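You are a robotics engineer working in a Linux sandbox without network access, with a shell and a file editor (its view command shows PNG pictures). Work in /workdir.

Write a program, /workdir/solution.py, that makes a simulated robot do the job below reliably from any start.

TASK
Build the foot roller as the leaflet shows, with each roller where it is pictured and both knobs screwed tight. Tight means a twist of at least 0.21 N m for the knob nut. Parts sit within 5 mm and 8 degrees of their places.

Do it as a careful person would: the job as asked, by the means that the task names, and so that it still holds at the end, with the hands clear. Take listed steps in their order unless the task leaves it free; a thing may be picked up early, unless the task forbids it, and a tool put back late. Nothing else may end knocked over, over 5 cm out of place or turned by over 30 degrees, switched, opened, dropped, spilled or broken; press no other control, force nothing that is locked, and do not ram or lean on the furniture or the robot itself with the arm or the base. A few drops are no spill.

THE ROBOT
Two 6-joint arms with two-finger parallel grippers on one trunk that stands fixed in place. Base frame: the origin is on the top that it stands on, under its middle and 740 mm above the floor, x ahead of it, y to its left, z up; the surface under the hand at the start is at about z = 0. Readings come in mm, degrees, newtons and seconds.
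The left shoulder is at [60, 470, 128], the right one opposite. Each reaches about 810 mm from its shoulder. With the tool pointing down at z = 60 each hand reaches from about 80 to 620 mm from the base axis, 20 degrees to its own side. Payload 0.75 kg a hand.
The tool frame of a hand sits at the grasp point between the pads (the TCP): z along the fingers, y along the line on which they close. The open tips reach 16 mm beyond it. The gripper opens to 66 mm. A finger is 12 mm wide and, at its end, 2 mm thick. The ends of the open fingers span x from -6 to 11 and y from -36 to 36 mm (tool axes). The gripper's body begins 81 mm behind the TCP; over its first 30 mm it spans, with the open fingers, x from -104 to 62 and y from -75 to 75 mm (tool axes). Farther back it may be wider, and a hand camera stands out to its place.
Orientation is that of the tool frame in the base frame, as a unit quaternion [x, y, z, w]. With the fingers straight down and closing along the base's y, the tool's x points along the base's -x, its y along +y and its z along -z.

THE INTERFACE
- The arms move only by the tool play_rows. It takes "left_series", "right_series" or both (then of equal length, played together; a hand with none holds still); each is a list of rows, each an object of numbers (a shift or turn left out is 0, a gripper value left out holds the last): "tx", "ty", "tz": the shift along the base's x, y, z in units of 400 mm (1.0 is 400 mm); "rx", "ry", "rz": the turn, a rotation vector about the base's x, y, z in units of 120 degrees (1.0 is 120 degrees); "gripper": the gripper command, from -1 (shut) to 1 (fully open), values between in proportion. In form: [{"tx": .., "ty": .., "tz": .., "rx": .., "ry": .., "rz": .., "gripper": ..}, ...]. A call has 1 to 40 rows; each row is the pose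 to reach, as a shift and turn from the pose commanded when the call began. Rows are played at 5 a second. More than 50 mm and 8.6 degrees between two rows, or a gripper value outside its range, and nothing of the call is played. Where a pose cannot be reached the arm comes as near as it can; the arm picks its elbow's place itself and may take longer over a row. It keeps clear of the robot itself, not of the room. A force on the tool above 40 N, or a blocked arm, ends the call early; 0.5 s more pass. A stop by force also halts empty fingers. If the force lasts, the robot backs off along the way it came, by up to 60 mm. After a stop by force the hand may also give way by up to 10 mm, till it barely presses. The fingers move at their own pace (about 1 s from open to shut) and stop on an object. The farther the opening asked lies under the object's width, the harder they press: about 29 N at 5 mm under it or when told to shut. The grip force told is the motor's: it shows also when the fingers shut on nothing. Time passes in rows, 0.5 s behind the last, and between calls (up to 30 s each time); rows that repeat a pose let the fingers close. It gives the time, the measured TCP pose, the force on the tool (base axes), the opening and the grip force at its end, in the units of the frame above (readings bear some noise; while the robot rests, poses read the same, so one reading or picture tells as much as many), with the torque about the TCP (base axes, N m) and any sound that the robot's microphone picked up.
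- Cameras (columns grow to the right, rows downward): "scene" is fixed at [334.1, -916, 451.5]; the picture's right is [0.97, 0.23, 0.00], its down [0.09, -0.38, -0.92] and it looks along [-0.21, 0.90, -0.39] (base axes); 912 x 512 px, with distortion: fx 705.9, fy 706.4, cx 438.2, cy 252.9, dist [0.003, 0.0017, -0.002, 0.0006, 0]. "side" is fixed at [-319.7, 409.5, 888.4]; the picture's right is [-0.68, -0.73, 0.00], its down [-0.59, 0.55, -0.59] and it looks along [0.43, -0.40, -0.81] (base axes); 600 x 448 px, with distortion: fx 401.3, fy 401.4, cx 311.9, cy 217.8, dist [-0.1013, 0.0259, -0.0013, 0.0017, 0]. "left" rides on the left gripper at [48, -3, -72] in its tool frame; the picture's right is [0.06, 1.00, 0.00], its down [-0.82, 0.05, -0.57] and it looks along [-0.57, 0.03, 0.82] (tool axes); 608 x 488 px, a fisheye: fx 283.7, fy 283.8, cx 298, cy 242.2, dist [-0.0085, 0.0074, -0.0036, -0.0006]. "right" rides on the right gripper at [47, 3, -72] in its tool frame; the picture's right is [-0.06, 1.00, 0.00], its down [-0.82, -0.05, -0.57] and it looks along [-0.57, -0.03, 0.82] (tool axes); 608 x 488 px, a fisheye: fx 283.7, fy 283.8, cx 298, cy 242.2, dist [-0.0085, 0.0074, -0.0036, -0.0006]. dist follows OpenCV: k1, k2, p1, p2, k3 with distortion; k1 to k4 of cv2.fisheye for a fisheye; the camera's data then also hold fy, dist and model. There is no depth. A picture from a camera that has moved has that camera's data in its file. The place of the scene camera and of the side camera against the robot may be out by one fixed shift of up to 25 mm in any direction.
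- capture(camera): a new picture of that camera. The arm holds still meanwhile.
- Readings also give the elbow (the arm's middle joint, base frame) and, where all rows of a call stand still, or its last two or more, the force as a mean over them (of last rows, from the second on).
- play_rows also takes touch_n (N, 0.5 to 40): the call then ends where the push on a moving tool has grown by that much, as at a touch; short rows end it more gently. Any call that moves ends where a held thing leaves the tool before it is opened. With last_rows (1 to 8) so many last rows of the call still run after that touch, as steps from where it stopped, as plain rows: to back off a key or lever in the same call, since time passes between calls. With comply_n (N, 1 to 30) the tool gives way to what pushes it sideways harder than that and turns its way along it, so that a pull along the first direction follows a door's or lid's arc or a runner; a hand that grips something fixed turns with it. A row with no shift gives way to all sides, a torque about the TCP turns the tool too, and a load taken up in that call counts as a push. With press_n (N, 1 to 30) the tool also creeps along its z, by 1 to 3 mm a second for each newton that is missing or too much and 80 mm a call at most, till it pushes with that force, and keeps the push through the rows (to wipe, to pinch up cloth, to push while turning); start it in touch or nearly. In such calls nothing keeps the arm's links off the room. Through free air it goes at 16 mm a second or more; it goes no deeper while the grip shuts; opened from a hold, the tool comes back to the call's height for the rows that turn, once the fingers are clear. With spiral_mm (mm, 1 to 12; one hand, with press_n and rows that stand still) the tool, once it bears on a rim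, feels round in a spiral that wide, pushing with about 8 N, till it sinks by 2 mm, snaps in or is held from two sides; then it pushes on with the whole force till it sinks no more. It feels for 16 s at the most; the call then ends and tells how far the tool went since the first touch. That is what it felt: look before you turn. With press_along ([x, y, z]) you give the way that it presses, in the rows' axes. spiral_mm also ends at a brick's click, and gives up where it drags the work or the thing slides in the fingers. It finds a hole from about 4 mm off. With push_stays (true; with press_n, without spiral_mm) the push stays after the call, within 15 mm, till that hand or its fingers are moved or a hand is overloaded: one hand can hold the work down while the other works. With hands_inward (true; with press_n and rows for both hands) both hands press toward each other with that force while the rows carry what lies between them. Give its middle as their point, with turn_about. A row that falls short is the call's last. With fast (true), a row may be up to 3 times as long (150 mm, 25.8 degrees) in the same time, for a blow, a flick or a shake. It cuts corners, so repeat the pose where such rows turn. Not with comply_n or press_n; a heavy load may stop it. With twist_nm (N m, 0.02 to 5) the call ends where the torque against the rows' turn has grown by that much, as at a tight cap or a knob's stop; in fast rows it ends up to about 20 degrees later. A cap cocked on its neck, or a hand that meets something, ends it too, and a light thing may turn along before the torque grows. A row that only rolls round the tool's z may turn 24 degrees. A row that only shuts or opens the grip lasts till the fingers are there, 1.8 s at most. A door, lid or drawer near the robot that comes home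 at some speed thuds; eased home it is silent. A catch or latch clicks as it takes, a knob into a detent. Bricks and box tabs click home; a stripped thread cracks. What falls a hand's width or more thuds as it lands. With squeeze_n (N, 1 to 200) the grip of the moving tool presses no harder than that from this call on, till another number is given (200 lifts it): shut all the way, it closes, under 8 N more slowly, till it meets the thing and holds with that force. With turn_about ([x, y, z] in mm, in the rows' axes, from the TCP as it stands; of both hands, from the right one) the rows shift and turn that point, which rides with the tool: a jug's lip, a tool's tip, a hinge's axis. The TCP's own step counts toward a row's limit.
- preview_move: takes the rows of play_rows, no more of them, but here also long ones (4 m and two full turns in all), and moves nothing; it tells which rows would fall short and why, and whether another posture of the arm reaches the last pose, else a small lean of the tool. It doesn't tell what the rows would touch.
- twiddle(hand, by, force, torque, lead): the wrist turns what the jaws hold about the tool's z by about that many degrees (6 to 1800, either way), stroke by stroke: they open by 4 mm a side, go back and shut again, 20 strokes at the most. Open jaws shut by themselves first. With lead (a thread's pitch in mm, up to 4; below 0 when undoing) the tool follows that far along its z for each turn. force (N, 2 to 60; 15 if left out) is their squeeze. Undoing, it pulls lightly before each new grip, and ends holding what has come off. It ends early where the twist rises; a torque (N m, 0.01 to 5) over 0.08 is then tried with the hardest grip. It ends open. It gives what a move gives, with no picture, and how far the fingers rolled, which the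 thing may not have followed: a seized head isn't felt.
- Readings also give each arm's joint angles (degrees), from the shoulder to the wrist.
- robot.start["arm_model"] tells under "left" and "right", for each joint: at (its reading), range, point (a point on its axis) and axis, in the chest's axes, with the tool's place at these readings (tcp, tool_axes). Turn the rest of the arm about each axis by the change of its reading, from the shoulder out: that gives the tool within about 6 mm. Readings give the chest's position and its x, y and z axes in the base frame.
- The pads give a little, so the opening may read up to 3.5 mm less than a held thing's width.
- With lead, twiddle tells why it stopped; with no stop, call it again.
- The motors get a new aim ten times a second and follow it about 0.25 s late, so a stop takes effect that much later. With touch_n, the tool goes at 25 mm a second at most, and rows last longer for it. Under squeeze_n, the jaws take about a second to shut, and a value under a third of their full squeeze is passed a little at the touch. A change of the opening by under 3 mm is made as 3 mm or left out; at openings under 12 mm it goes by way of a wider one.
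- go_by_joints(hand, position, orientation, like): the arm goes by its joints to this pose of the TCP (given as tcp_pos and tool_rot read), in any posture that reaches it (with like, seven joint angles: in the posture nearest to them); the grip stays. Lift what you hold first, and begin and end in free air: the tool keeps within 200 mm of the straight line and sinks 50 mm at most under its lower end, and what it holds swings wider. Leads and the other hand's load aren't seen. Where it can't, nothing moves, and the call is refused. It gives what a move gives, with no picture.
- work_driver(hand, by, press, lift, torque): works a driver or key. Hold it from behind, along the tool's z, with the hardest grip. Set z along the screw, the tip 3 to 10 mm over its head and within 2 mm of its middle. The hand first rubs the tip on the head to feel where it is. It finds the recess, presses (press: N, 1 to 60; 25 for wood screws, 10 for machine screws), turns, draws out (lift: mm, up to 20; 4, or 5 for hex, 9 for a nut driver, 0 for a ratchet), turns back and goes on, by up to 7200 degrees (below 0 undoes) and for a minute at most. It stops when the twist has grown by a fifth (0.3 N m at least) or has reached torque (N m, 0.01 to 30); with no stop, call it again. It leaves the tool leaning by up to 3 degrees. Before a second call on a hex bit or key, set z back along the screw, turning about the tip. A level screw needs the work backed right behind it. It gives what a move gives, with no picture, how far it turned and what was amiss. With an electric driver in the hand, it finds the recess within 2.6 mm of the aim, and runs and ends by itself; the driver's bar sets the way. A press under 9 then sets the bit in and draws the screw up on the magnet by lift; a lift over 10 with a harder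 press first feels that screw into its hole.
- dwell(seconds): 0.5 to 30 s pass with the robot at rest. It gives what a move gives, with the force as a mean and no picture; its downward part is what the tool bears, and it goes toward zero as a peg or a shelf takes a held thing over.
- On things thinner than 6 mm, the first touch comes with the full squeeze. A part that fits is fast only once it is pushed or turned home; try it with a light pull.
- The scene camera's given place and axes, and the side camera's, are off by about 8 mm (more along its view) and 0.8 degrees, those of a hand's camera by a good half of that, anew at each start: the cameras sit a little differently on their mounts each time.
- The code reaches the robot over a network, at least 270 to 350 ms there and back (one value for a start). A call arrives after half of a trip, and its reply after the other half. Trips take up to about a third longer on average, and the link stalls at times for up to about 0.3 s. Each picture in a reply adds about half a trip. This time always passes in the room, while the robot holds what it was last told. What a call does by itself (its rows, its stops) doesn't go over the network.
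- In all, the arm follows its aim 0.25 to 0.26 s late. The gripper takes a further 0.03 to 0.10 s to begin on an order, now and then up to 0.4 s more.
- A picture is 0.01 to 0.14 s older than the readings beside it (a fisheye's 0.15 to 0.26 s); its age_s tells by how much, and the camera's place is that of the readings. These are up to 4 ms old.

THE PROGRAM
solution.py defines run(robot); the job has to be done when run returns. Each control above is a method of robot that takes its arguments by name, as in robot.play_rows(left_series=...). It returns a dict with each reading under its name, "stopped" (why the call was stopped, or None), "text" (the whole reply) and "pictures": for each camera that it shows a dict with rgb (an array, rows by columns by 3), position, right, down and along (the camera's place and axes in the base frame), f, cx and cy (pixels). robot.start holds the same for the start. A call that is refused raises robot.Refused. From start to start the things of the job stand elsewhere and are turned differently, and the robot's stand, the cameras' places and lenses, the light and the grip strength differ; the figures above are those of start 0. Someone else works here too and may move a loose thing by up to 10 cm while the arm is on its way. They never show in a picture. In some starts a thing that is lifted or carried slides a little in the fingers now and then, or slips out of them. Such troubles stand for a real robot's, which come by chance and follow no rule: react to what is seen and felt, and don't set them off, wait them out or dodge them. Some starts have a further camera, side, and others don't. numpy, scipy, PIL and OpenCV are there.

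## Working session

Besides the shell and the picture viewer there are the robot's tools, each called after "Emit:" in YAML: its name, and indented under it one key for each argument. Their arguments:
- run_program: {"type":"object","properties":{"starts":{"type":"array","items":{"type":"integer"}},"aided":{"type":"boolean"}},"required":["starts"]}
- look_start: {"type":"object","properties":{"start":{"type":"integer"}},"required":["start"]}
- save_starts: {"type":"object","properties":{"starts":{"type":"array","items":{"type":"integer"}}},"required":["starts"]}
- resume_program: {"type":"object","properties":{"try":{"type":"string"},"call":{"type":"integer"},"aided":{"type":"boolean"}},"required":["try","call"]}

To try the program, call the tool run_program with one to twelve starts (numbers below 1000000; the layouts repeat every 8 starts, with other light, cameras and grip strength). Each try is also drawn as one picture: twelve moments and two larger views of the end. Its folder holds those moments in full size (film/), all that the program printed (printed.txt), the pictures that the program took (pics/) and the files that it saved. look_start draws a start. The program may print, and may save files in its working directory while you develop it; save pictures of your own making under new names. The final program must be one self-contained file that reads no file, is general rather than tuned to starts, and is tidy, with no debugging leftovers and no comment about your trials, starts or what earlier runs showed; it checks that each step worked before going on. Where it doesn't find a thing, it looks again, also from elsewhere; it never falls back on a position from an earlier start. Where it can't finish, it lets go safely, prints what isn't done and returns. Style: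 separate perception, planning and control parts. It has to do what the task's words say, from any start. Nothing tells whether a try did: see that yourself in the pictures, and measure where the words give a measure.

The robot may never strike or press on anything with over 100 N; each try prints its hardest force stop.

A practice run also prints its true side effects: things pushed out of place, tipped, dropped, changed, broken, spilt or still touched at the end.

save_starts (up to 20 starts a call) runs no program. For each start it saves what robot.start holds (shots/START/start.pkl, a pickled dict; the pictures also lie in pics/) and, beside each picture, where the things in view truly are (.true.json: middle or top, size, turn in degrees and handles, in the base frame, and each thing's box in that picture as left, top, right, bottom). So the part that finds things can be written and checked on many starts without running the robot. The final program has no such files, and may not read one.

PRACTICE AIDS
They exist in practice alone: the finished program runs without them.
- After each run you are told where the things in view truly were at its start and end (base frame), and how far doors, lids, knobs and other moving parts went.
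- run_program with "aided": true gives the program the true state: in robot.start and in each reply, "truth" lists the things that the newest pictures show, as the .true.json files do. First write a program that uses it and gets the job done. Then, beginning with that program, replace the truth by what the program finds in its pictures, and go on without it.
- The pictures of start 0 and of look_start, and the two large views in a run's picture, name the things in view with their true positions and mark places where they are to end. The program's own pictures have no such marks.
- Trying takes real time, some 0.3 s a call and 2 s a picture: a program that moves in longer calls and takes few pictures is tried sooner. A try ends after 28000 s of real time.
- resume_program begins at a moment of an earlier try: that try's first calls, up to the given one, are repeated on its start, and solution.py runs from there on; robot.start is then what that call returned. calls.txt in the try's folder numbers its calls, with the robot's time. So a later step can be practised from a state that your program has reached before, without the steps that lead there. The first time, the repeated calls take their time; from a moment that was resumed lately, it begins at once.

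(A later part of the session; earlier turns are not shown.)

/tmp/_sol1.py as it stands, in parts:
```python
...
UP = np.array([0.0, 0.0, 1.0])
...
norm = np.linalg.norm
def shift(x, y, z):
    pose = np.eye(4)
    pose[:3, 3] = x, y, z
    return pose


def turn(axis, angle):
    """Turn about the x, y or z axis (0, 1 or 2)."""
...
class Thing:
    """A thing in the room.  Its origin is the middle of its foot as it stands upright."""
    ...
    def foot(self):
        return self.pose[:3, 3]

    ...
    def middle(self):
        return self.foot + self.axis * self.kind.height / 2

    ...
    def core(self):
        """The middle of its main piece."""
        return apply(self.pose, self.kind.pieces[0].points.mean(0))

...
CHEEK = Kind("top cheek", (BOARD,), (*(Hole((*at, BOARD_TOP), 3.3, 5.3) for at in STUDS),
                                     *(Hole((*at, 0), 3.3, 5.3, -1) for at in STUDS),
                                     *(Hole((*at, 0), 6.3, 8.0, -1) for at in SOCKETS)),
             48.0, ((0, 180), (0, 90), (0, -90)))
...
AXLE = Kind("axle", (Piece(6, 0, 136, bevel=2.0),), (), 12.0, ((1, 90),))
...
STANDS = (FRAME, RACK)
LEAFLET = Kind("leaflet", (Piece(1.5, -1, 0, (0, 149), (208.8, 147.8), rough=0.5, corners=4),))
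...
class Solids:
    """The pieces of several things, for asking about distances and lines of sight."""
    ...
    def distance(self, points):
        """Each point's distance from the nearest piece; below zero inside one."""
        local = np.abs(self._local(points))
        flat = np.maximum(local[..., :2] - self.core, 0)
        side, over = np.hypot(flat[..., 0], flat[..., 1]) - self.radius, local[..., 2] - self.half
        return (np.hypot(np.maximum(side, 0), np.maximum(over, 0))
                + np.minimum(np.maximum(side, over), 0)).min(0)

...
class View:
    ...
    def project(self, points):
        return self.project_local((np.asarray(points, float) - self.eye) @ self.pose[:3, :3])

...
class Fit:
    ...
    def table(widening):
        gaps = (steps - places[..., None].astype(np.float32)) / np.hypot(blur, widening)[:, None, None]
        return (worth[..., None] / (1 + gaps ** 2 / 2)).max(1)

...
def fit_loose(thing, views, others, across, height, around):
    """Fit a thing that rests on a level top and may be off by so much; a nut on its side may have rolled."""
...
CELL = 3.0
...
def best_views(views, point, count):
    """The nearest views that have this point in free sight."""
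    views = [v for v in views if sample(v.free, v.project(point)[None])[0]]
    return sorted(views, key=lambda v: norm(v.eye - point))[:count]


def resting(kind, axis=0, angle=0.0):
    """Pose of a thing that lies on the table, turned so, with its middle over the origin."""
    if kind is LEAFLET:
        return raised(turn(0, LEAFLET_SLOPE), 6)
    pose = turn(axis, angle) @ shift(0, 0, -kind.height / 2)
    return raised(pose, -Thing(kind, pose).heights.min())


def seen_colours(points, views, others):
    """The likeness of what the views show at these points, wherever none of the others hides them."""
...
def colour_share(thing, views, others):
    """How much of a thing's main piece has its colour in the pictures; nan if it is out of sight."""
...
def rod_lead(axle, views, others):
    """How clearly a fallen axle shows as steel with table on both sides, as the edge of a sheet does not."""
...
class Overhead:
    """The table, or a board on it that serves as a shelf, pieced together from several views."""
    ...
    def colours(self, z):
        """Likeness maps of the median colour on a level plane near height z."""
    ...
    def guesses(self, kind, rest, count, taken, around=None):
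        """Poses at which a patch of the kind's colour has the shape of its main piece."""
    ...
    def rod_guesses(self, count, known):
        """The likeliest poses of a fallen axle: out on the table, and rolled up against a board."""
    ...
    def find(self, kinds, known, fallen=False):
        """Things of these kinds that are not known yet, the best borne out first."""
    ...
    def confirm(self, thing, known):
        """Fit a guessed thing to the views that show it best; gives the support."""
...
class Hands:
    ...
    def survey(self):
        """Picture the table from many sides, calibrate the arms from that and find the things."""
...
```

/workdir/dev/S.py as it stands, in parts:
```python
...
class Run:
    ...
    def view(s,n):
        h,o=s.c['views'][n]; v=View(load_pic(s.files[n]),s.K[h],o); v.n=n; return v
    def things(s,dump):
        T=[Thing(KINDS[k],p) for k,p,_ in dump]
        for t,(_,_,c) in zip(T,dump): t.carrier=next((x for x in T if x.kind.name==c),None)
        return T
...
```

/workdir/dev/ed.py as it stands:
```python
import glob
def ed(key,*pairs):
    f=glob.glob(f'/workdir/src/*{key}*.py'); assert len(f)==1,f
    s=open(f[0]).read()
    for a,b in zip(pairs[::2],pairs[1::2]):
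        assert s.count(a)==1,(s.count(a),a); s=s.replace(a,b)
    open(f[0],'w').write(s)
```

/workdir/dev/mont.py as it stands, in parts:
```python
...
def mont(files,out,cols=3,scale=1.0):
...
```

View /tmp/a.png

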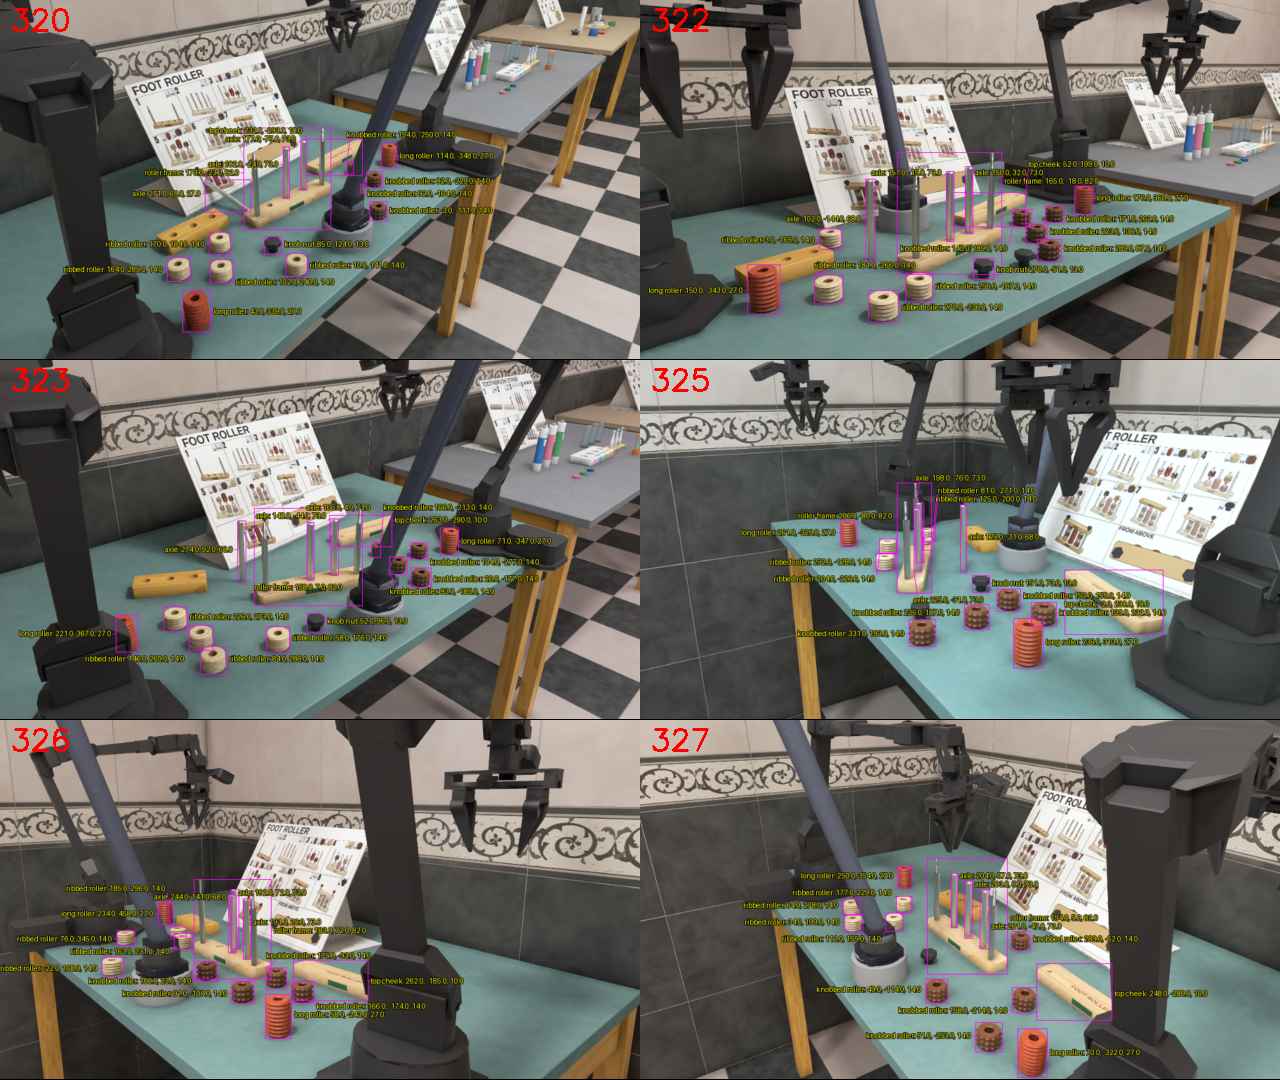

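```bash
cd /workdir/dev; cp -r ../src ../src_042; cat > e8.py <<'E'
from ed import ed
ed('f_find','''        rest, alongside = resting(AXLE, *AXLE.tumbles[0]), []
''','''        rest, alongside = resting(AXLE, *AXLE.tumbles[0]), []
''')
E
cat > evalrod3.py <<'E'
from recon import *
def groups(R):
    """view sets of each search, from the log"""
    L=open(R.d+'/out.txt').read().split('\n'); out=[]; lo=None; after=False
    for l in L:
        if 'LETGO' in l: after=True
        if not l.startswith('#') or not after: continue
        n=int(l.split()[0][1:])
        if ' SEARCH' in l: lo=n
        elif 'close_on' in l or 'TROUBLE' in l or 'FILL' in l or 'MAKE_ROOM' in l: lo=None
        elif 'STOCK' in l and lo is not None: out.append((lo+1,n))
    return out
def truth_axle(R,n):
    T=[f['truth'] for f in R.fits if f['truth'] and n-25<=f['n']<=n]
    c=[x for t in T for x in t if x['name'].endswith('axle') and x['centre'][2]<70]
    return c[-1] if c else None
def sets(names,most=6):
    for name in names:
        R=Run(name)
        for lo,hi in groups(R)[:most]:
            V=[R.view(n) for n in sorted(R.c['views']) if lo<=n<=hi]
            known=[t for t in R.things(R.c['states'][hi-1]['things']) if not(t.kind is AXLE and not t.carrier)]
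            yield f'{name[-3:]} {lo}-{hi} {len(V)}',V,known,truth_axle(R,hi)
if __name__=='__main__':
  for name,V,known,tr in sets(['042_start%s'%s for s in sys.argv[1:]],5):
    O=Overhead(V); out=[]; t0=time.time()
    for pose in O.guesses(AXLE,resting(AXLE),16,known):
        t=Thing(AXLE,pose); vs=best_views(V,t.core,7); c0=colour_share(t,vs,known); l0=rod_lead(t,vs,known) if 0 else 0
        for share in (1.0,0.4):
            r=fit_loose(t,vs,known,4*share,1.2*share,6*share); t.pose=r.pose
        real=tr and norm(t.middle[:2]-tr['centre'][:2])<15
        line=t.foot+np.linspace(8,128,16)[:,None]*t.axis; c=seen_colours(line,vs,known); st=(c['steel']+c['grey']).mean()
        if real or r.support>0.36: out.append(f"{'REAL' if real else 'false'} {np.round(t.foot)} s{r.support:.2f}/{r.count} c{c0:.2f}>{colour_share(t,vs,known):.2f} st{st:.2f}")
    print(name,tr and (tr['centre'],tr['tilt']),f'{time.time()-t0:.1f}s',*out,sep='\n     ' if out else ' ',flush=True)
E
(python3 evalrod3.py 322 323 320 321 > /tmp/r1.txt 2>&1 &); python3 evalrod3.py 325 326 324 327 > /tmp/r2.txt 2>&1; sleep 5; cat /tmp/r1.txt /tmp/r2.txt | cut -c1-150 | grep -v "^ *[0-9.]*s$"
```

```text
/workdir/dev/evalrod3.py:32: RuntimeWarning: Mean of empty slice.
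  line=t.foot+np.linspace(8,128,16)[:,None]*t.axis; c=seen_colours(line,vs,known); st=(c['steel']+c['grey']).mean()
numpy/_core/_methods.py:144: RuntimeWarning: invalid va
  ret = ret.dtype.type(ret / rcount)
322 118-129 5
     ([102.0, -144.0, 68.0], 0)
     false [-118.    8.    0.] s0.45/24 c1.00>1.00 st0.37
322 118-145 12 ([102.0, -144.0, 68.0], 0) 1.1s
322 118-172 24 ([102.0, -144.0, 68.0], 0) 1.8s
322 204-215 5 ([102.0, -144.0, 68.0], 0) 0.6s
322 204-230 12
     ([102.0, -144.0, 68.0], 0)
     false [-126.    1.    1.] s0.39/52 c1.00>1.00 st0.69
323 123-134 5
     ([274.0, 92.0, 68.0], 0)
     false [ 29. -29.  -0.] s0.40/108 c0.55>0.56 st0.59
     false [419.  18.  -0.] s0.50/20 cnan>nan stnan
     false [434.  96.   1.] s0.42/62 c1.00>1.00 st0.60
     false [375.  16.  -1.] s0.36/180 c1.00>1.00 st0.39
     false [472. 110.  -1.] s0.45/52 c0.59>0.98 st0.64
323 123-149 12
     ([274.0, 92.0, 68.0], 0)
     false [539. 181.  -0.] s0.37/133 c0.60>0.61 st0.60
     false [-190.  222.   -0.] s0.85/69 c1.00>1.00 st0.93
323 123-176 24
     ([274.0, 92.0, 68.0], 0)
     false [-163.  127.   -1.] s0.42/229 c1.00>1.00 st0.91
     false [-261. -590.    0.] s0.36/49 c1.00>1.00 st0.87
     false [498. 100.   1.] s0.48/64 c1.00>0.99 st0.49
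     false [560. 104.   0.] s0.48/67 c0.69>0.71 st0.51
     false [-130.  298.   -0.] s0.45/97 c1.00>1.00 st0.93
323 207-218 5
     ([274.0, 92.0, 68.0], 0)
     false [535. 176.  -0.] s0.37/94 c0.74>0.74 st0.74
     false [401.  23.   1.] s0.52/87 c1.00>1.00 st0.47
     false [487. 149.  -0.] s0.38/91 c0.75>0.73 st0.62
     false [-75. -98.   0.] s0.37/50 c1.00>1.00 st0.94
323 207-233 12
     ([274.0, 92.0, 68.0], 0)
     false [-99. 136.   1.] s0.41/230 c1.00>1.00 st0.86
     false [-187.  220.   -1.] s0.81/80 c1.00>1.00 st0.93
     false [-165.  196.    2.] s0.47/148 c1.00>1.00 st0.89
320 101-112 5
     ([271.0, 69.0, 27.0], 71)
     false [ 24. -36.   1.] s0.38/94 c0.99>1.00 st0.58
320 101-128 12
     ([271.0, 69.0, 27.0], 71)
     false [-134.  247.    1.] s0.51/156 c1.00>1.00 st0.87
     false [-185.  219.   -0.] s0.63/119 c1.00>1.00 st0.77
320 101-155 24
     ([271.0, 69.0, 27.0], 71)
     false [-172.  436.    0.] s0.50/90 c1.00>1.00 st0.90
     false [-163.  124.   -0.] s0.38/252 c1.00>1.00 st0.86
     false [-203.  104.   -1.] s0.47/227 c1.00>1.00 st0.74
     false [-202.  384.    0.] s0.42/87 c1.00>1.00 st0.87
320 203-216 5
     ([271.0, 69.0, 27.0], 71)
     false [-42. -17.  -0.] s0.40/108 c0.67>0.75 st0.79
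     false [193.  98.  -0.] s0.37/19 c0.50>0.29 st0.17
     REAL [265.  56.   0.] s0.25/164 c0.18>0.24 st0.26
     false [-32.  81.  -0.] s0.70/47 c0.50>0.50 st0.69
320 203-231 12
     ([271.0, 69.0, 27.0], 71)
     false [-213.  118.   -0.] s0.69/126 c1.00>1.00 st0.81
     false [-164.  106.   -0.] s0.53/136 c1.00>1.00 st0.88
     false [-191.  226.   -0.] s0.45/122 c1.00>1.00 st0.89
321 136-148 5
     ([282.0, 82.0, 6.0], 90)
     false [334. 154.   2.] s0.36/148 c0.42>1.00 st0.42
321 206-217 5
     ([31.0, 120.0, 6.0], 90)
     false [333. 157.   0.] s0.36/144 c0.34>0.97 st0.50
/workdir/dev/evalrod3.py:32: RuntimeWarning: Mean of empty slice.
  line=t.foot+np.linspace(8,128,16)[:,None]*t.axis; c=seen_colours(line,vs,known); st=(c['steel']+c['grey']).mean()
numpy/_core/_methods.py:144: RuntimeWarning: invalid va
  ret = ret.dtype.type(ret / rcount)
325 110-121 5
     ([125.0, -31.0, 68.0], 0)
     false [-113.  -23.   -0.] s0.44/50 c0.70>1.00 st0.41
     false [44.  9. -1.] s0.41/101 c0.87>0.87 st0.92
325 110-136 12 ([125.0, -31.0, 68.0], 0) 1.3s
325 110-163 24 ([125.0, -31.0, 68.0], 0) 1.7s
325 196-207 5
     ([125.0, -31.0, 68.0], 0)
     false [385. 497.  -0.] s0.40/30 c1.00>1.00 st0.42
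     false [-125.  -50.    0.] s0.41/26 cnan>nan st0.73
325 196-222 12
     ([125.0, -31.0, 68.0], 0)
     false [ 523. -267.   -1.] s0.42/251 c1.00>1.00 st0.91
     false [ 455. -189.    1.] s0.41/280 c1.00>1.00 st0.92
326 98-109 5
     ([244.0, 141.0, 68.0], 0)
     false [-28.  20.  -1.] s0.37/139 c0.81>0.90 st0.85
326 98-124 12 ([244.0, 141.0, 68.0], 0) 1.4s
326 98-151 24
     ([244.0, 141.0, 68.0], 0)
     false [-165.  476.   -0.] s0.54/88 c1.00>1.00 st0.86
326 185-196 5 ([244.0, 141.0, 68.0], 0) 0.7s
326 185-212 12
     ([244.0, 141.0, 68.0], 0)
     false [-213.  173.   -0.] s0.48/122 c1.00>1.00 st0.76
     false [-181.  249.    0.] s0.70/116 c1.00>1.00 st0.89
     false [-165.  133.   -1.] s0.44/154 c1.00>1.00 st0.82
     false [-171.  165.   -0.] s0.44/207 c1.00>1.00 st0.87
     false [-203.   79.   -1.] s0.57/91 c1.00>1.00 st0.80
324 120-132 5
     ([280.0, 79.0, 6.0], 90)
     false [ 206. -103.    0.] s0.37/80 c0.34>0.34 st0.13
324 201-212 5
     ([107.0, 296.0, 6.0], 90)
     false [ 263. -201.    0.] s0.37/30 c0.01>0.01 st0.10
     false [-166.  430.   -0.] s0.63/59 c1.00>1.00 st0.84
324 201-227 12 ([107.0, 296.0, 6.0], 90) 1.1s
327 104-115 5 ([236.0, 115.0, 6.0], 90) 0.8s
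327 159-171 5
     ([239.0, 116.0, 6.0], 90)
     false [-135.  248.   -0.] s0.82/42 c1.00>1.00 st0.79
     false [399. 169.  -0.] s0.40/57 c0.58>0.51 st0.48
     false [235. -79.  -0.] s0.47/45 c0.01>0.01 st0.19
     false [-144. -204.   -0.] s0.38/39 c1.00>1.00 st0.80
327 159-186 12
     ([239.0, 116.0, 6.0], 90)
     false [-116.  289.   -0.] s0.50/60 c1.00>1.00 st0.94
     false [ 469. -283.   -1.] s0.37/61 c0.47>0.85 st0.63
```

```bash
cd /workdir/dev; cat > t322.py <<'E'
from evalrod3 import *
ims=[]
for name,V,known,tr in sets(['042_start%s'%s for s in (322,323,325,326)],2):
    t=Thing(AXLE,shift(tr['centre'][0]+2,tr['centre'][1]+2,0)); vs=best_views(V,t.core,7)
    for share in (1.0,0.4):
        r=fit_loose(t,vs,known,4*share,1.2*share,6*share); t.pose=r.pose
    line=t.foot+np.linspace(8,128,16)[:,None]*t.axis; c=seen_colours(line,vs,known)
    print(name,np.round(t.foot),f's{r.support:.2f}/{r.count}',{k:round(float(v.mean()),2) for k,v in c.items()})
    O=Overhead(V); i,j=np.round((t.foot[:2]-O.grid[0,0])/CELL).astype(int)
    for z in (22,46): print('    ',z,{k:round(float(v[i-1:i+2,j-1:j+2].mean()),2) for k,v in O.colours(z).items()})
    if len(V)>5:
        for v in vs[:6]:
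            p=v.project(t.middle).round().astype(int); im=np.pad(v.rgb,((100,100),(100,100),(0,0)))[p[1]:p[1]+200,p[0]:p[0]+200].copy(); cv2.circle(im,(100,100),2,(255,0,0)); ims.append(im)
mont(ims,'/tmp/a.png',6)
E
python3 t322.py
```

```text
322 118-129 5 [ 108. -143.   -1.] s0.65/230 {'table': 0.63, 'wood': 0.01, 'yellow': 0.0, 'brown': 0.01, 'red': 0.0, 'grey': 0.17, 'steel': 0.19}
     22 {'table': 0.99, 'wood': 0.0, 'yellow': 0.0, 'brown': 0.0, 'red': 0.0, 'grey': 0.0, 'steel': 0.0}
     46 {'table': 0.94, 'wood': 0.0, 'yellow': 0.0, 'brown': 0.0, 'red': 0.0, 'grey': 0.03, 'steel': 0.03}
322 118-145 12 [ 108. -143.   -1.] s0.66/395 {'table': 0.63, 'wood': 0.03, 'yellow': 0.0, 'brown': 0.01, 'red': 0.0, 'grey': 0.16, 'steel': 0.17}
     22 {'table': 0.99, 'wood': 0.0, 'yellow': 0.0, 'brown': 0.0, 'red': 0.0, 'grey': 0.0, 'steel': 0.0}
     46 {'table': 0.98, 'wood': 0.0, 'yellow': 0.0, 'brown': 0.0, 'red': 0.0, 'grey': 0.01, 'steel': 0.01}
323 123-134 5 [276.  96.  -1.] s0.68/271 {'table': 0.51, 'wood': 0.03, 'yellow': 0.0, 'brown': 0.01, 'red': 0.0, 'grey': 0.19, 'steel': 0.26}
     22 {'table': 0.99, 'wood': 0.0, 'yellow': 0.0, 'brown': 0.0, 'red': 0.0, 'grey': 0.01, 'steel': 0.01}
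     46 {'table': 0.87, 'wood': 0.0, 'yellow': 0.0, 'brown': 0.0, 'red': 0.0, 'grey': 0.06, 'steel': 0.07}
323 123-149 12 [276.  96.  -0.] s0.67/404 {'table': 0.52, 'wood': 0.04, 'yellow': 0.0, 'brown': 0.02, 'red': 0.0, 'grey': 0.17, 'steel': 0.24}
     22 {'table': 0.97, 'wood': 0.0, 'yellow': 0.0, 'brown': 0.0, 'red': 0.0, 'grey': 0.02, 'steel': 0.01}
     46 {'table': 0.86, 'wood': 0.0, 'yellow': 0.0, 'brown': 0.0, 'red': 0.0, 'grey': 0.06, 'steel': 0.08}
325 110-121 5 [126. -28.   0.] s0.58/197 {'table': 0.52, 'wood': 0.1, 'yellow': 0.0, 'brown': 0.04, 'red': 0.0, 'grey': 0.11, 'steel': 0.22}
     22 {'table': 0.84, 'wood': 0.0, 'yellow': 0.0, 'brown': 0.0, 'red': 0.0, 'grey': 0.1, 'steel': 0.06}
     46 {'table': 0.7, 'wood': 0.04, 'yellow': 0.0, 'brown': 0.01, 'red': 0.0, 'grey': 0.08, 'steel': 0.17}
325 110-136 12 [125. -29.   1.] s0.59/365 {'table': 0.37, 'wood': 0.16, 'yellow': 0.0, 'brown': 0.06, 'red': 0.0, 'grey': 0.15, 'steel': 0.26}
     22 {'table': 0.86, 'wood': 0.0, 'yellow': 0.0, 'brown': 0.0, 'red': 0.0, 'grey': 0.07, 'steel': 0.07}
     46 {'table': 0.7, 'wood': 0.02, 'yellow': 0.0, 'brown': 0.01, 'red': 0.0, 'grey': 0.1, 'steel': 0.17}
326 98-109 5 [248. 139.   1.] s0.57/236 {'table': 0.36, 'wood': 0.14, 'yellow': 0.0, 'brown': 0.06, 'red': 0.0, 'grey': 0.11, 'steel': 0.33}
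     22 {'table': 0.69, 'wood': 0.0, 'yellow': 0.0, 'brown': 0.0, 'red': 0.0, 'grey': 0.1, 'steel': 0.2}
     46 {'table': 0.08, 'wood': 0.06, 'yellow': 0.0, 'brown': 0.04, 'red': 0.0, 'grey': 0.26, 'steel': 0.56}
326 98-124 12 [248. 138.   1.] s0.60/322 {'table': 0.43, 'wood': 0.06, 'yellow': 0.0, 'brown': 0.03, 'red': 0.0, 'grey': 0.12, 'steel': 0.36}
     22 {'table': 0.91, 'wood': 0.0, 'yellow': 0.0, 'brown': 0.0, 'red': 0.0, 'grey': 0.03, 'steel': 0.06}
     46 {'table': 0.33, 'wood': 0.05, 'yellow': 0.0, 'brown': 0.03, 'red': 0.0, 'grey': 0.17, 'steel': 0.42}
```

View /tmp/a.png

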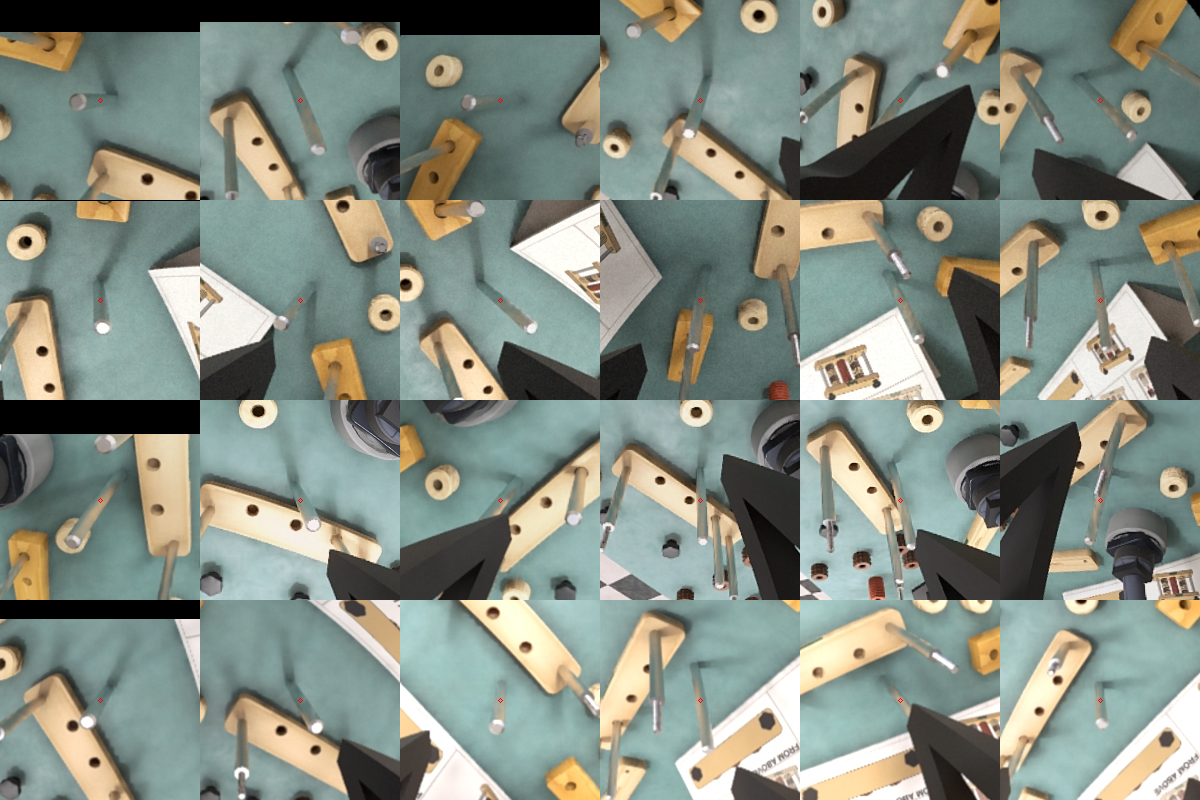

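```bash
cd /workdir/dev; cat > e8.py <<'E'
from ed import ed
ed('f_find','''    """How clearly a fallen axle shows as steel with table on both sides, as the edge of a sheet does not."""
    line = axle.foot + np.linspace(8, AXLE.height - 8, 16)[:, None] * axle.axis
    others = [other for other in others if other.kind is not LEAFLET]
    middle, *flanks = (seen_colours(line + way * np.cross(axle.axis, UP), views, others) for way in (0, -14, 14))
    steel, *clutter = (shares.sum() / max(len(shares), 2 * len(line)) for shares in
''','''    """How clearly a loose axle shows as steel with table around it, as the edge of a sheet does not."""
    if axle.upright:  # its sides mirror the table, so only its top shows as steel
        ring = np.array([turn(2, angle)[:3, 0] for angle in range(0, 360, 24)])
        lines = (axle.top + 2.5 * ring, axle.foot + 14 * ring)
    else:
        line = axle.foot + np.linspace(8, AXLE.height - 8, 16)[:, None] * axle.axis
        lines = [line + way * np.cross(axle.axis, UP) for way in (0, -14, 14)]
    others = [other for other in others if other.kind is not LEAFLET]
    middle, *flanks = (seen_colours(line, views, others) for line in lines)
    steel, *clutter = (shares.sum() / max(len(shares), 2 * len(lines[0])) for shares in
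''','''        z = min((4, 22, 46), key''','''        z = min((4, 22, 46, AXLE.height), key''',
'''    def rod_guesses(self, count, known):
        """The likeliest poses of a fallen axle: out on the table, and rolled up against a board."""
        rest, alongside = resting(AXLE, *AXLE.tumbles[0]), []
        for board in [thing for thing in known if thing.kind in (*STANDS, CHEEK) and not thing.carrier]:
''','''    def rod_guesses(self, rest, count, known):
        """The likeliest poses of a loose axle: out on the table, and rolled up against a board."""
        boards, alongside = [thing for thing in known if thing.kind in (*STANDS, CHEEK) and not thing.carrier], []
        for board in boards if not Thing(AXLE, rest).upright else ():
''','''self.guesses(AXLE, rest, 4 * count, known), alongside)''','''self.guesses(AXLE, rest, 8 * count, known), alongside)''',
'''            for tumble in ((0, 0),) * (kind is not AXLE) + kind.tumbles * fallen:
                for pose in (self.rod_guesses(wanted + 3, known) if kind is AXLE
                             else self.guesses(kind, resting(kind, *tumble), wanted + 3, known)):
''','''            for rest in [resting(kind, *tumble) for tumble in ((0, 0),) + kind.tumbles * fallen]:
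                for pose in (self.rod_guesses(rest, wanted + 3, known) if kind is AXLE
                             else self.guesses(kind, rest, wanted + 3, known)):
''','''        if result.count < 30 or not colour_share(thing, views, known) > 0.35:
            return 0.0
        if thing.kind is AXLE:
            # The shaded side of a board looks like steel too, but an axle fitted to it lies half inside it.
            lead, gap = rod_lead(thing, views, known), Solids(known).distance(thing.core[None])[0]
            return result.support + 0.15 * lead if lead > 0.25 and gap > 4 else 0.0
''','''        if thing.kind is AXLE:
            # The shaded side of a board looks like steel too, but an axle fitted to it sinks into board or table.
            lead, gap = rod_lead(thing, views, known), Solids(known).distance(thing.core[None])[0]
            sunk = gap < 4 or thing.core[2] < 1
            return 0.0 if result.count < 30 or lead < 0.25 or sunk else result.support + 0.15 * lead
        if result.count < 30 or not colour_share(thing, views, known) > 0.35:
            return 0.0
''')
ed('g_scene','''        self.things += overhead.find(self.missing & Counter({AXLE: 3}), self.things, not first)
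''','''        if not first:
            self.things += overhead.find(self.missing & Counter({AXLE: 3}), self.things, True)
''')
E
python3 e8.py; cat > evalrod4.py <<'E'
from evalrod3 import *
def trial(name,V,known,tr):
    O=Overhead(V); t0=time.time(); out=[]
    for rest in (resting(AXLE),resting(AXLE,1,90)):
      for pose in O.rod_guesses(rest,4,known):
        t=Thing(AXLE,pose); l0=rod_lead(t,best_views(V,t.core,7),known); s=O.confirm(t,known); l=rod_lead(t,best_views(V,t.core,7),known)
        real=tr is not None and norm(t.middle[:2]-tr['centre'][:2])<(12 if t.upright else 75) and t.upright==(tr['tilt']<20)
        if s>0.42 or real and t.upright: out.append((s,f"{'REAL' if real else 'false'} {'up' if t.upright else 'flat'} {np.round(t.middle)} l{l0:.2f}>{l:.2f} s{s:.2f}"))
    out.sort(reverse=True)
    print(name,tr and (tr['centre'],tr['tilt']),f'{time.time()-t0:.1f}s',' | '.join(o[1] for o in out[:3]),flush=True)
if sys.argv[1]=='none':
    for d in sorted(glob.glob('/workdir/runs/039_*')):
        R=Run(d); K,V,c=survey(d); n=min(n for n,s in c['states'].items() if len(s['things'])>10); known=R.things(c['states'][n]['things'])
        trial(d[-12:],V,known,None); trial(d[-12:],V[3:8],known,None); trial(d[-12:],V[14:19],known,None)
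elif sys.argv[1]=='old':
    for run,L in (('039_start313',((121,133,(268,42)),(121,148,(268,42)),(176,188,(268,42)),(214,226,(306,28)),(253,300,(78,-255)))),('040_start313',((207,219,(268,42)),(225,237,(268,42)),(258,310,(221,31)),(334,347,(221,31)),(360,410,(221,31))))):
        R=Run(run)
        for lo,hi,tr in L:
            trial(f'{run} {lo}-{hi}',[R.view(n) for n in sorted(R.c['views']) if lo<=n<=hi],[t for t in R.things(R.c['states'][lo]['things']) if not(t.kind is AXLE and not t.carrier)],dict(centre=tr,tilt=90))
else:
    for a in sets(['042_start%s'%s for s in sys.argv[1:]],11): trial(*a)
E
(python3 evalrod4.py 322 323 320 321 > /tmp/r1.txt 2>&1 &); python3 evalrod4.py 325 326 324 327 > /tmp/r2.txt 2>&1; sleep 15; cat /tmp/r1.txt /tmp/r2.txt | cut -c1-200 | sed 's/\.0//g'
```

```text
322 118-129 5 ([102, -144, 68], 0) 1.4s REAL up [ 108. -143.   67.] l0.78>0.79 s0.77
322 118-145 12 ([102, -144, 68], 0) 2.3s REAL up [ 108. -143.   67.] l0.84>0.85 s0.78
322 118-172 24 ([102, -144, 68], 0) 3s REAL up [ 108. -143.   67.] l0.84>0.85 s0.78
322 204-215 5 ([102, -144, 68], 0) 1.4s REAL up [ 108. -143.   68.] l0.93>0.94 s0.79
322 204-230 12 ([102, -144, 68], 0) 2.5s REAL up [ 108. -143.   68.] l0.87>0.88 s0.80
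322 204-259 24 ([102, -144, 68], 0) 3.1s REAL up [ 108. -143.   68.] l0.85>0.86 s0.78
322 260-271 5 ([102, -144, 68], 0) 1.3s 
322 260-286 12 ([102, -144, 68], 0) 2.4s 
322 260-312 24 ([102, -144, 68], 0) 3.1s REAL up [ 108. -143.   67.] l0.85>0.85 s0.77
322 313-363 24 ([102, -144, 68], 0) 3.2s REAL up [ 108. -143.   68.] l0.80>0.80 s0.77
322 364-375 5 ([102, -144, 68], 0) 1.3s 
323 123-134 5 ([274, 92, 68], 0) 1.4s false up [333. -26.  67.] l0.55>0.62 s0.43
323 123-149 12 ([274, 92, 68], 0) 2.3s false up [ -44. -243.   68.] l0.76>0.79 s0.44
323 123-176 24 ([274, 92, 68], 0) 2.9s false up [-63. 175.  69.] l0.79>0.67 s0.51
323 207-218 5 ([274, 92, 68], 0) 1.5s 
323 207-233 12 ([274, 92, 68], 0) 2.7s REAL up [276.  96.  68.] l0.83>0.82 s0.81
323 207-260 24 ([274, 92, 68], 0) 2.9s false up [-63. 175.  69.] l0.78>0.65 s0.51
323 261-272 5 ([274, 92, 68], 0) 1.4s 
323 261-287 12 ([274, 92, 68], 0) 2.2s false up [-75. 137.  71.] l0.82>0.41 s0.52 | false up [-30.  92.  68.] l0.68>0.21 s0.51
323 261-313 24 ([274, 92, 68], 0) 2.9s false up [-63. 175.  70.] l0.80>0.65 s0.50 | false up [-55. 335.  68.] l0.84>0.87 s0.42
323 333-384 24 ([274, 92, 68], 0) 2.8s false up [-62. 175.  68.] l0.77>0.66 s0.50
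323 385-396 5 ([274, 92, 68], 0) 1.4s 
320 101-112 5 ([271, 69, 27], 71) 1.4s false up [ 171. -309.   67.] l0.78>0.81 s0.45
320 101-128 12 ([271, 69, 27], 71) 2.3s 
320 101-155 24 ([271, 69, 27], 71) 2.9s 
320 203-216 5 ([271, 69, 27], 71) 1.6s 
320 203-231 12 ([271, 69, 27], 71) 2.7s false up [-80. 212.  69.] l0.44>0.27 s0.49 | false up [-71. 181.  67.] l0.58>0.41 s0.48
320 203-257 24 ([271, 69, 27], 71) 2.8s 
320 258-269 5 ([271, 69, 27], 71) 1.5s 
320 258-284 12 ([271, 69, 27], 71) 2.1s 
320 258-311 24 ([271, 69, 27], 71) 2.7s false up [ -63. -387.   68.] l0.75>0.86 s0.43
320 312-362 24 ([271, 69, 27], 71) 2.9s 
320 363-374 5 ([271, 69, 27], 71) 1.6s false up [69. -2. 67.] l0.71>0.83 s0.48
325 110-121 5 ([125, -31, 68], 0) 1.4s false up [ 281. -333.   68.] l0.85>0.87 s0.46
325 110-136 12 ([125, -31, 68], 0) 2.6s 
325 110-163 24 ([125, -31, 68], 0) 3.1s 
325 196-207 5 ([125, -31, 68], 0) 1.4s 
325 196-222 12 ([125, -31, 68], 0) 2.7s REAL up [125. -29.  69.] l0.73>0.73 s0.74
325 196-249 24 ([125, -31, 68], 0) 3.1s REAL up [126. -29.  69.] l0.74>0.75 s0.71
325 250-261 5 ([125, -31, 68], 0) 1.3s REAL up [126. -30.  68.] l0.90>0.48 s0.76 | false flat [ 189. -160.    5.] l0.32>0.27 s0.54
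325 283-334 24 ([125, -31, 68], 0) 3s 
325 335-346 5 ([125, -31, 68], 0) 1.2s REAL up [126. -30.  68.] l0.90>0.92 s0.78
325 335-361 12 ([125, -31, 68], 0) 2.3s 
325 335-388 24 ([125, -31, 68], 0) 3.2s REAL up [125. -29.  68.] l0.77>0.74 s0.67
326 98-109 5 ([244, 141, 68], 0) 1.6s REAL up [248. 139.  69.] l0.63>0.58 s0.66
326 98-124 12 ([244, 141, 68], 0) 2.5s 
326 98-151 24 ([244, 141, 68], 0) 3.1s REAL up [248. 138.  69.] l0.70>0.64 s0.69
326 185-196 5 ([244, 141, 68], 0) 1.5s false up [  86. -228.   69.] l0.71>0.53 s0.44
326 185-212 12 ([244, 141, 68], 0) 2.6s REAL up [248. 138.  69.] l0.72>0.69 s0.72
326 185-239 24 ([244, 141, 68], 0) 3.1s REAL up [248. 138.  69.] l0.70>0.66 s0.71
326 240-251 5 ([244, 141, 68], 0) 1.5s 
326 240-266 12 ([244, 141, 68], 0) 2.3s REAL up [248. 138.  68.] l0.68>0.63 s0.74
326 240-292 24 ([244, 141, 68], 0) 3.1s REAL up [248. 138.  69.] l0.64>0.68 s0.71
326 293-343 24 ([244, 141, 68], 0) 3.1s REAL up [248. 138.  69.] l0.73>0.69 s0.72
326 344-355 5 ([244, 141, 68], 0) 1.5s 
324 120-132 5 ([280, 79, 6], 90) 1.4s REAL flat [280.  82.   6.] l0.78>0.85 s0.57 | REAL flat [243. 106.   6.] l0.57>0.67 s0.50
324 201-212 5 ([107, 296, 6], 90) 1.4s false up [ -9. 107.  69.] l0.65>0.91 s0.45 | false up [72. -1. 67.] l0.79>0.88 s0.42
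324 201-227 12 ([107, 296, 6], 90) 2.4s REAL flat [111. 300.   7.] l0.82>0.29 s0.61
327 104-115 5 ([236, 115, 6], 90) 1.6s REAL flat [243. 116.   8.] l0.25>0.35 s0.57 | false up [  74. -214.   68.] l0.84>0.84 s0.44
327 159-171 5 ([239, 116, 6], 90) 1.4s false up [-13. 113.  69.] l0.48>0.56 s0.44 | false up [46. 66. 70.] l0.42>0.59 s0.42
327 159-186 12 ([239, 116, 6], 90) 2.3s REAL flat [246. 117.   8.] l0.37>0.59 s0.61 | false up [  3. 369.  70.] l0.89>0.79 s0.42
```

```bash
cd /workdir/dev; cat > t323.py <<'E'
from evalrod3 import *
ring=np.array([turn(2,a)[:3,0] for a in range(0,360,24)])
def parts(t,V,known,n):
    vs=best_views(V,t.top,n); o=[k for k in known if k.kind is not LEAFLET]
    f=lambda x:x.sum()/max(len(x),30)
    a,b,c=(seen_colours(l,vs,o) for l in (t.top+2.5*ring,t.foot+14*ring,t.top+12*ring))
    return f(a['steel']+a['grey']),f(1-b['table']),f(1-c['table']),f(c['steel']+c['grey'])
for name,V,known,tr in sets(['042_start%s'%s for s in sys.argv[1:]],9):
    O=Overhead(V); P=O.guesses(AXLE,resting(AXLE),200,known); T=[Thing(AXLE,p) for p in P]
    k=[i for i,t in enumerate(T) if norm(t.foot[:2]-tr['centre'][:2])<12]
    if not k: print(name,'none of',len(T)); continue
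    A=np.array([parts(t,V,known,7) for t in T]); k=k[0]
    rk=lambda s:int((s>s[k]).sum())
    print(name,'peak',k,'of',len(T),A[k],'ranks',rk(A[:,0]-A[:,1]),rk(A[:,0]-np.maximum(A[:,1],A[:,2])),rk(A[:,0]-np.maximum(A[:,1],A[:,3])),rk(A[:,0]-A[:,1]-A[:,3]),flush=True)
E
(python3 t323.py 322 323 > /tmp/r1.txt 2>&1 &); python3 t323.py 325 326 > /tmp/r2.txt 2>&1; sleep 6; cat /tmp/r1.txt /tmp/r2.txt
```

```text
322 118-129 5 peak 12 of 200 [0.81 0.04 0.36 0.06] ranks 14 0 0 0
322 118-145 12 peak 15 of 200 [0.89 0.03 0.21 0.07] ranks 2 0 0 0
322 118-172 24 peak 20 of 200 [0.89 0.03 0.21 0.07] ranks 2 0 0 0
322 204-215 5 peak 5 of 200 [0.94 0.01 0.11 0.08] ranks 2 0 0 0
322 204-230 12 peak 10 of 200 [0.9  0.03 0.23 0.07] ranks 3 0 0 0
322 204-259 24 peak 20 of 200 [0.9  0.03 0.21 0.06] ranks 3 0 0 0
322 260-271 5 none of 200
322 260-286 12 peak 5 of 200 [0.41 0.   0.07 0.04] ranks 42 0 2 1
322 260-312 24 peak 15 of 200 [0.89 0.03 0.21 0.07] ranks 4 0 0 0
323 123-134 5 peak 38 of 154 [0.43 0.03 0.45 0.32] ranks 21 30 28 19
323 123-149 12 peak 60 of 200 [0.64 0.02 0.57 0.31] ranks 20 2 0 0
323 123-176 24 peak 71 of 200 [0.6  0.02 0.55 0.31] ranks 27 4 0 0
323 207-218 5 peak 35 of 174 [0.86 0.02 0.43 0.28] ranks 8 1 0 0
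323 207-233 12 peak 26 of 200 [0.85 0.02 0.38 0.27] ranks 0 0 0 0
323 207-260 24 peak 44 of 200 [0.84 0.02 0.49 0.27] ranks 8 0 0 0
323 261-272 5 peak 36 of 199 [0.47 0.01 0.08 0.08] ranks 34 0 0 0
323 261-287 12 peak 38 of 200 [0.74 0.01 0.32 0.25] ranks 13 0 0 0
323 261-313 24 peak 48 of 200 [0.63 0.02 0.56 0.31] ranks 22 1 0 0
325 110-121 5 peak 35 of 200 [0.69 0.1  0.76 0.17] ranks 35 53 0 0
325 110-136 12 peak 40 of 200 [0.83 0.09 0.53 0.19] ranks 6 0 0 0
325 110-163 24 peak 35 of 200 [0.84 0.09 0.52 0.19] ranks 10 0 0 0
325 196-207 5 peak 33 of 200 [0.65 0.09 0.86 0.12] ranks 22 135 0 0
325 196-222 12 peak 23 of 200 [0.83 0.06 0.48 0.21] ranks 4 0 0 0
325 196-249 24 peak 21 of 200 [0.84 0.07 0.54 0.19] ranks 10 0 0 0
325 250-261 5 peak 4 of 200 [0.9  0.   0.19 0.13] ranks 0 0 0 0
325 283-334 24 peak 11 of 200 [0.8  0.07 0.38 0.17] ranks 11 0 0 0
325 335-346 5 peak 6 of 200 [0.91 0.   0.17 0.11] ranks 0 0 0 0
326 98-109 5 peak 8 of 200 [0.68 0.05 0.62 0.12] ranks 4 6 0 0
326 98-124 12 peak 7 of 200 [0.74 0.04 0.53 0.19] ranks 16 0 0 0
326 98-151 24 peak 21 of 200 [0.75 0.04 0.54 0.22] ranks 3 0 0 0
326 185-196 5 peak 9 of 200 [0.74 0.03 0.81 0.32] ranks 18 50 0 0
326 185-212 12 peak 10 of 200 [0.77 0.06 0.6  0.19] ranks 11 0 0 0
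326 185-239 24 peak 4 of 200 [0.78 0.04 0.52 0.2 ] ranks 12 0 0 0
326 240-251 5 peak 22 of 200 [0.42 0.02 0.5  0.21] ranks 34 49 10 7
326 240-266 12 peak 19 of 200 [0.74 0.07 0.73 0.21] ranks 13 8 0 0
326 240-292 24 peak 1 of 200 [0.71 0.03 0.53 0.19] ranks 12 0 0 0
```

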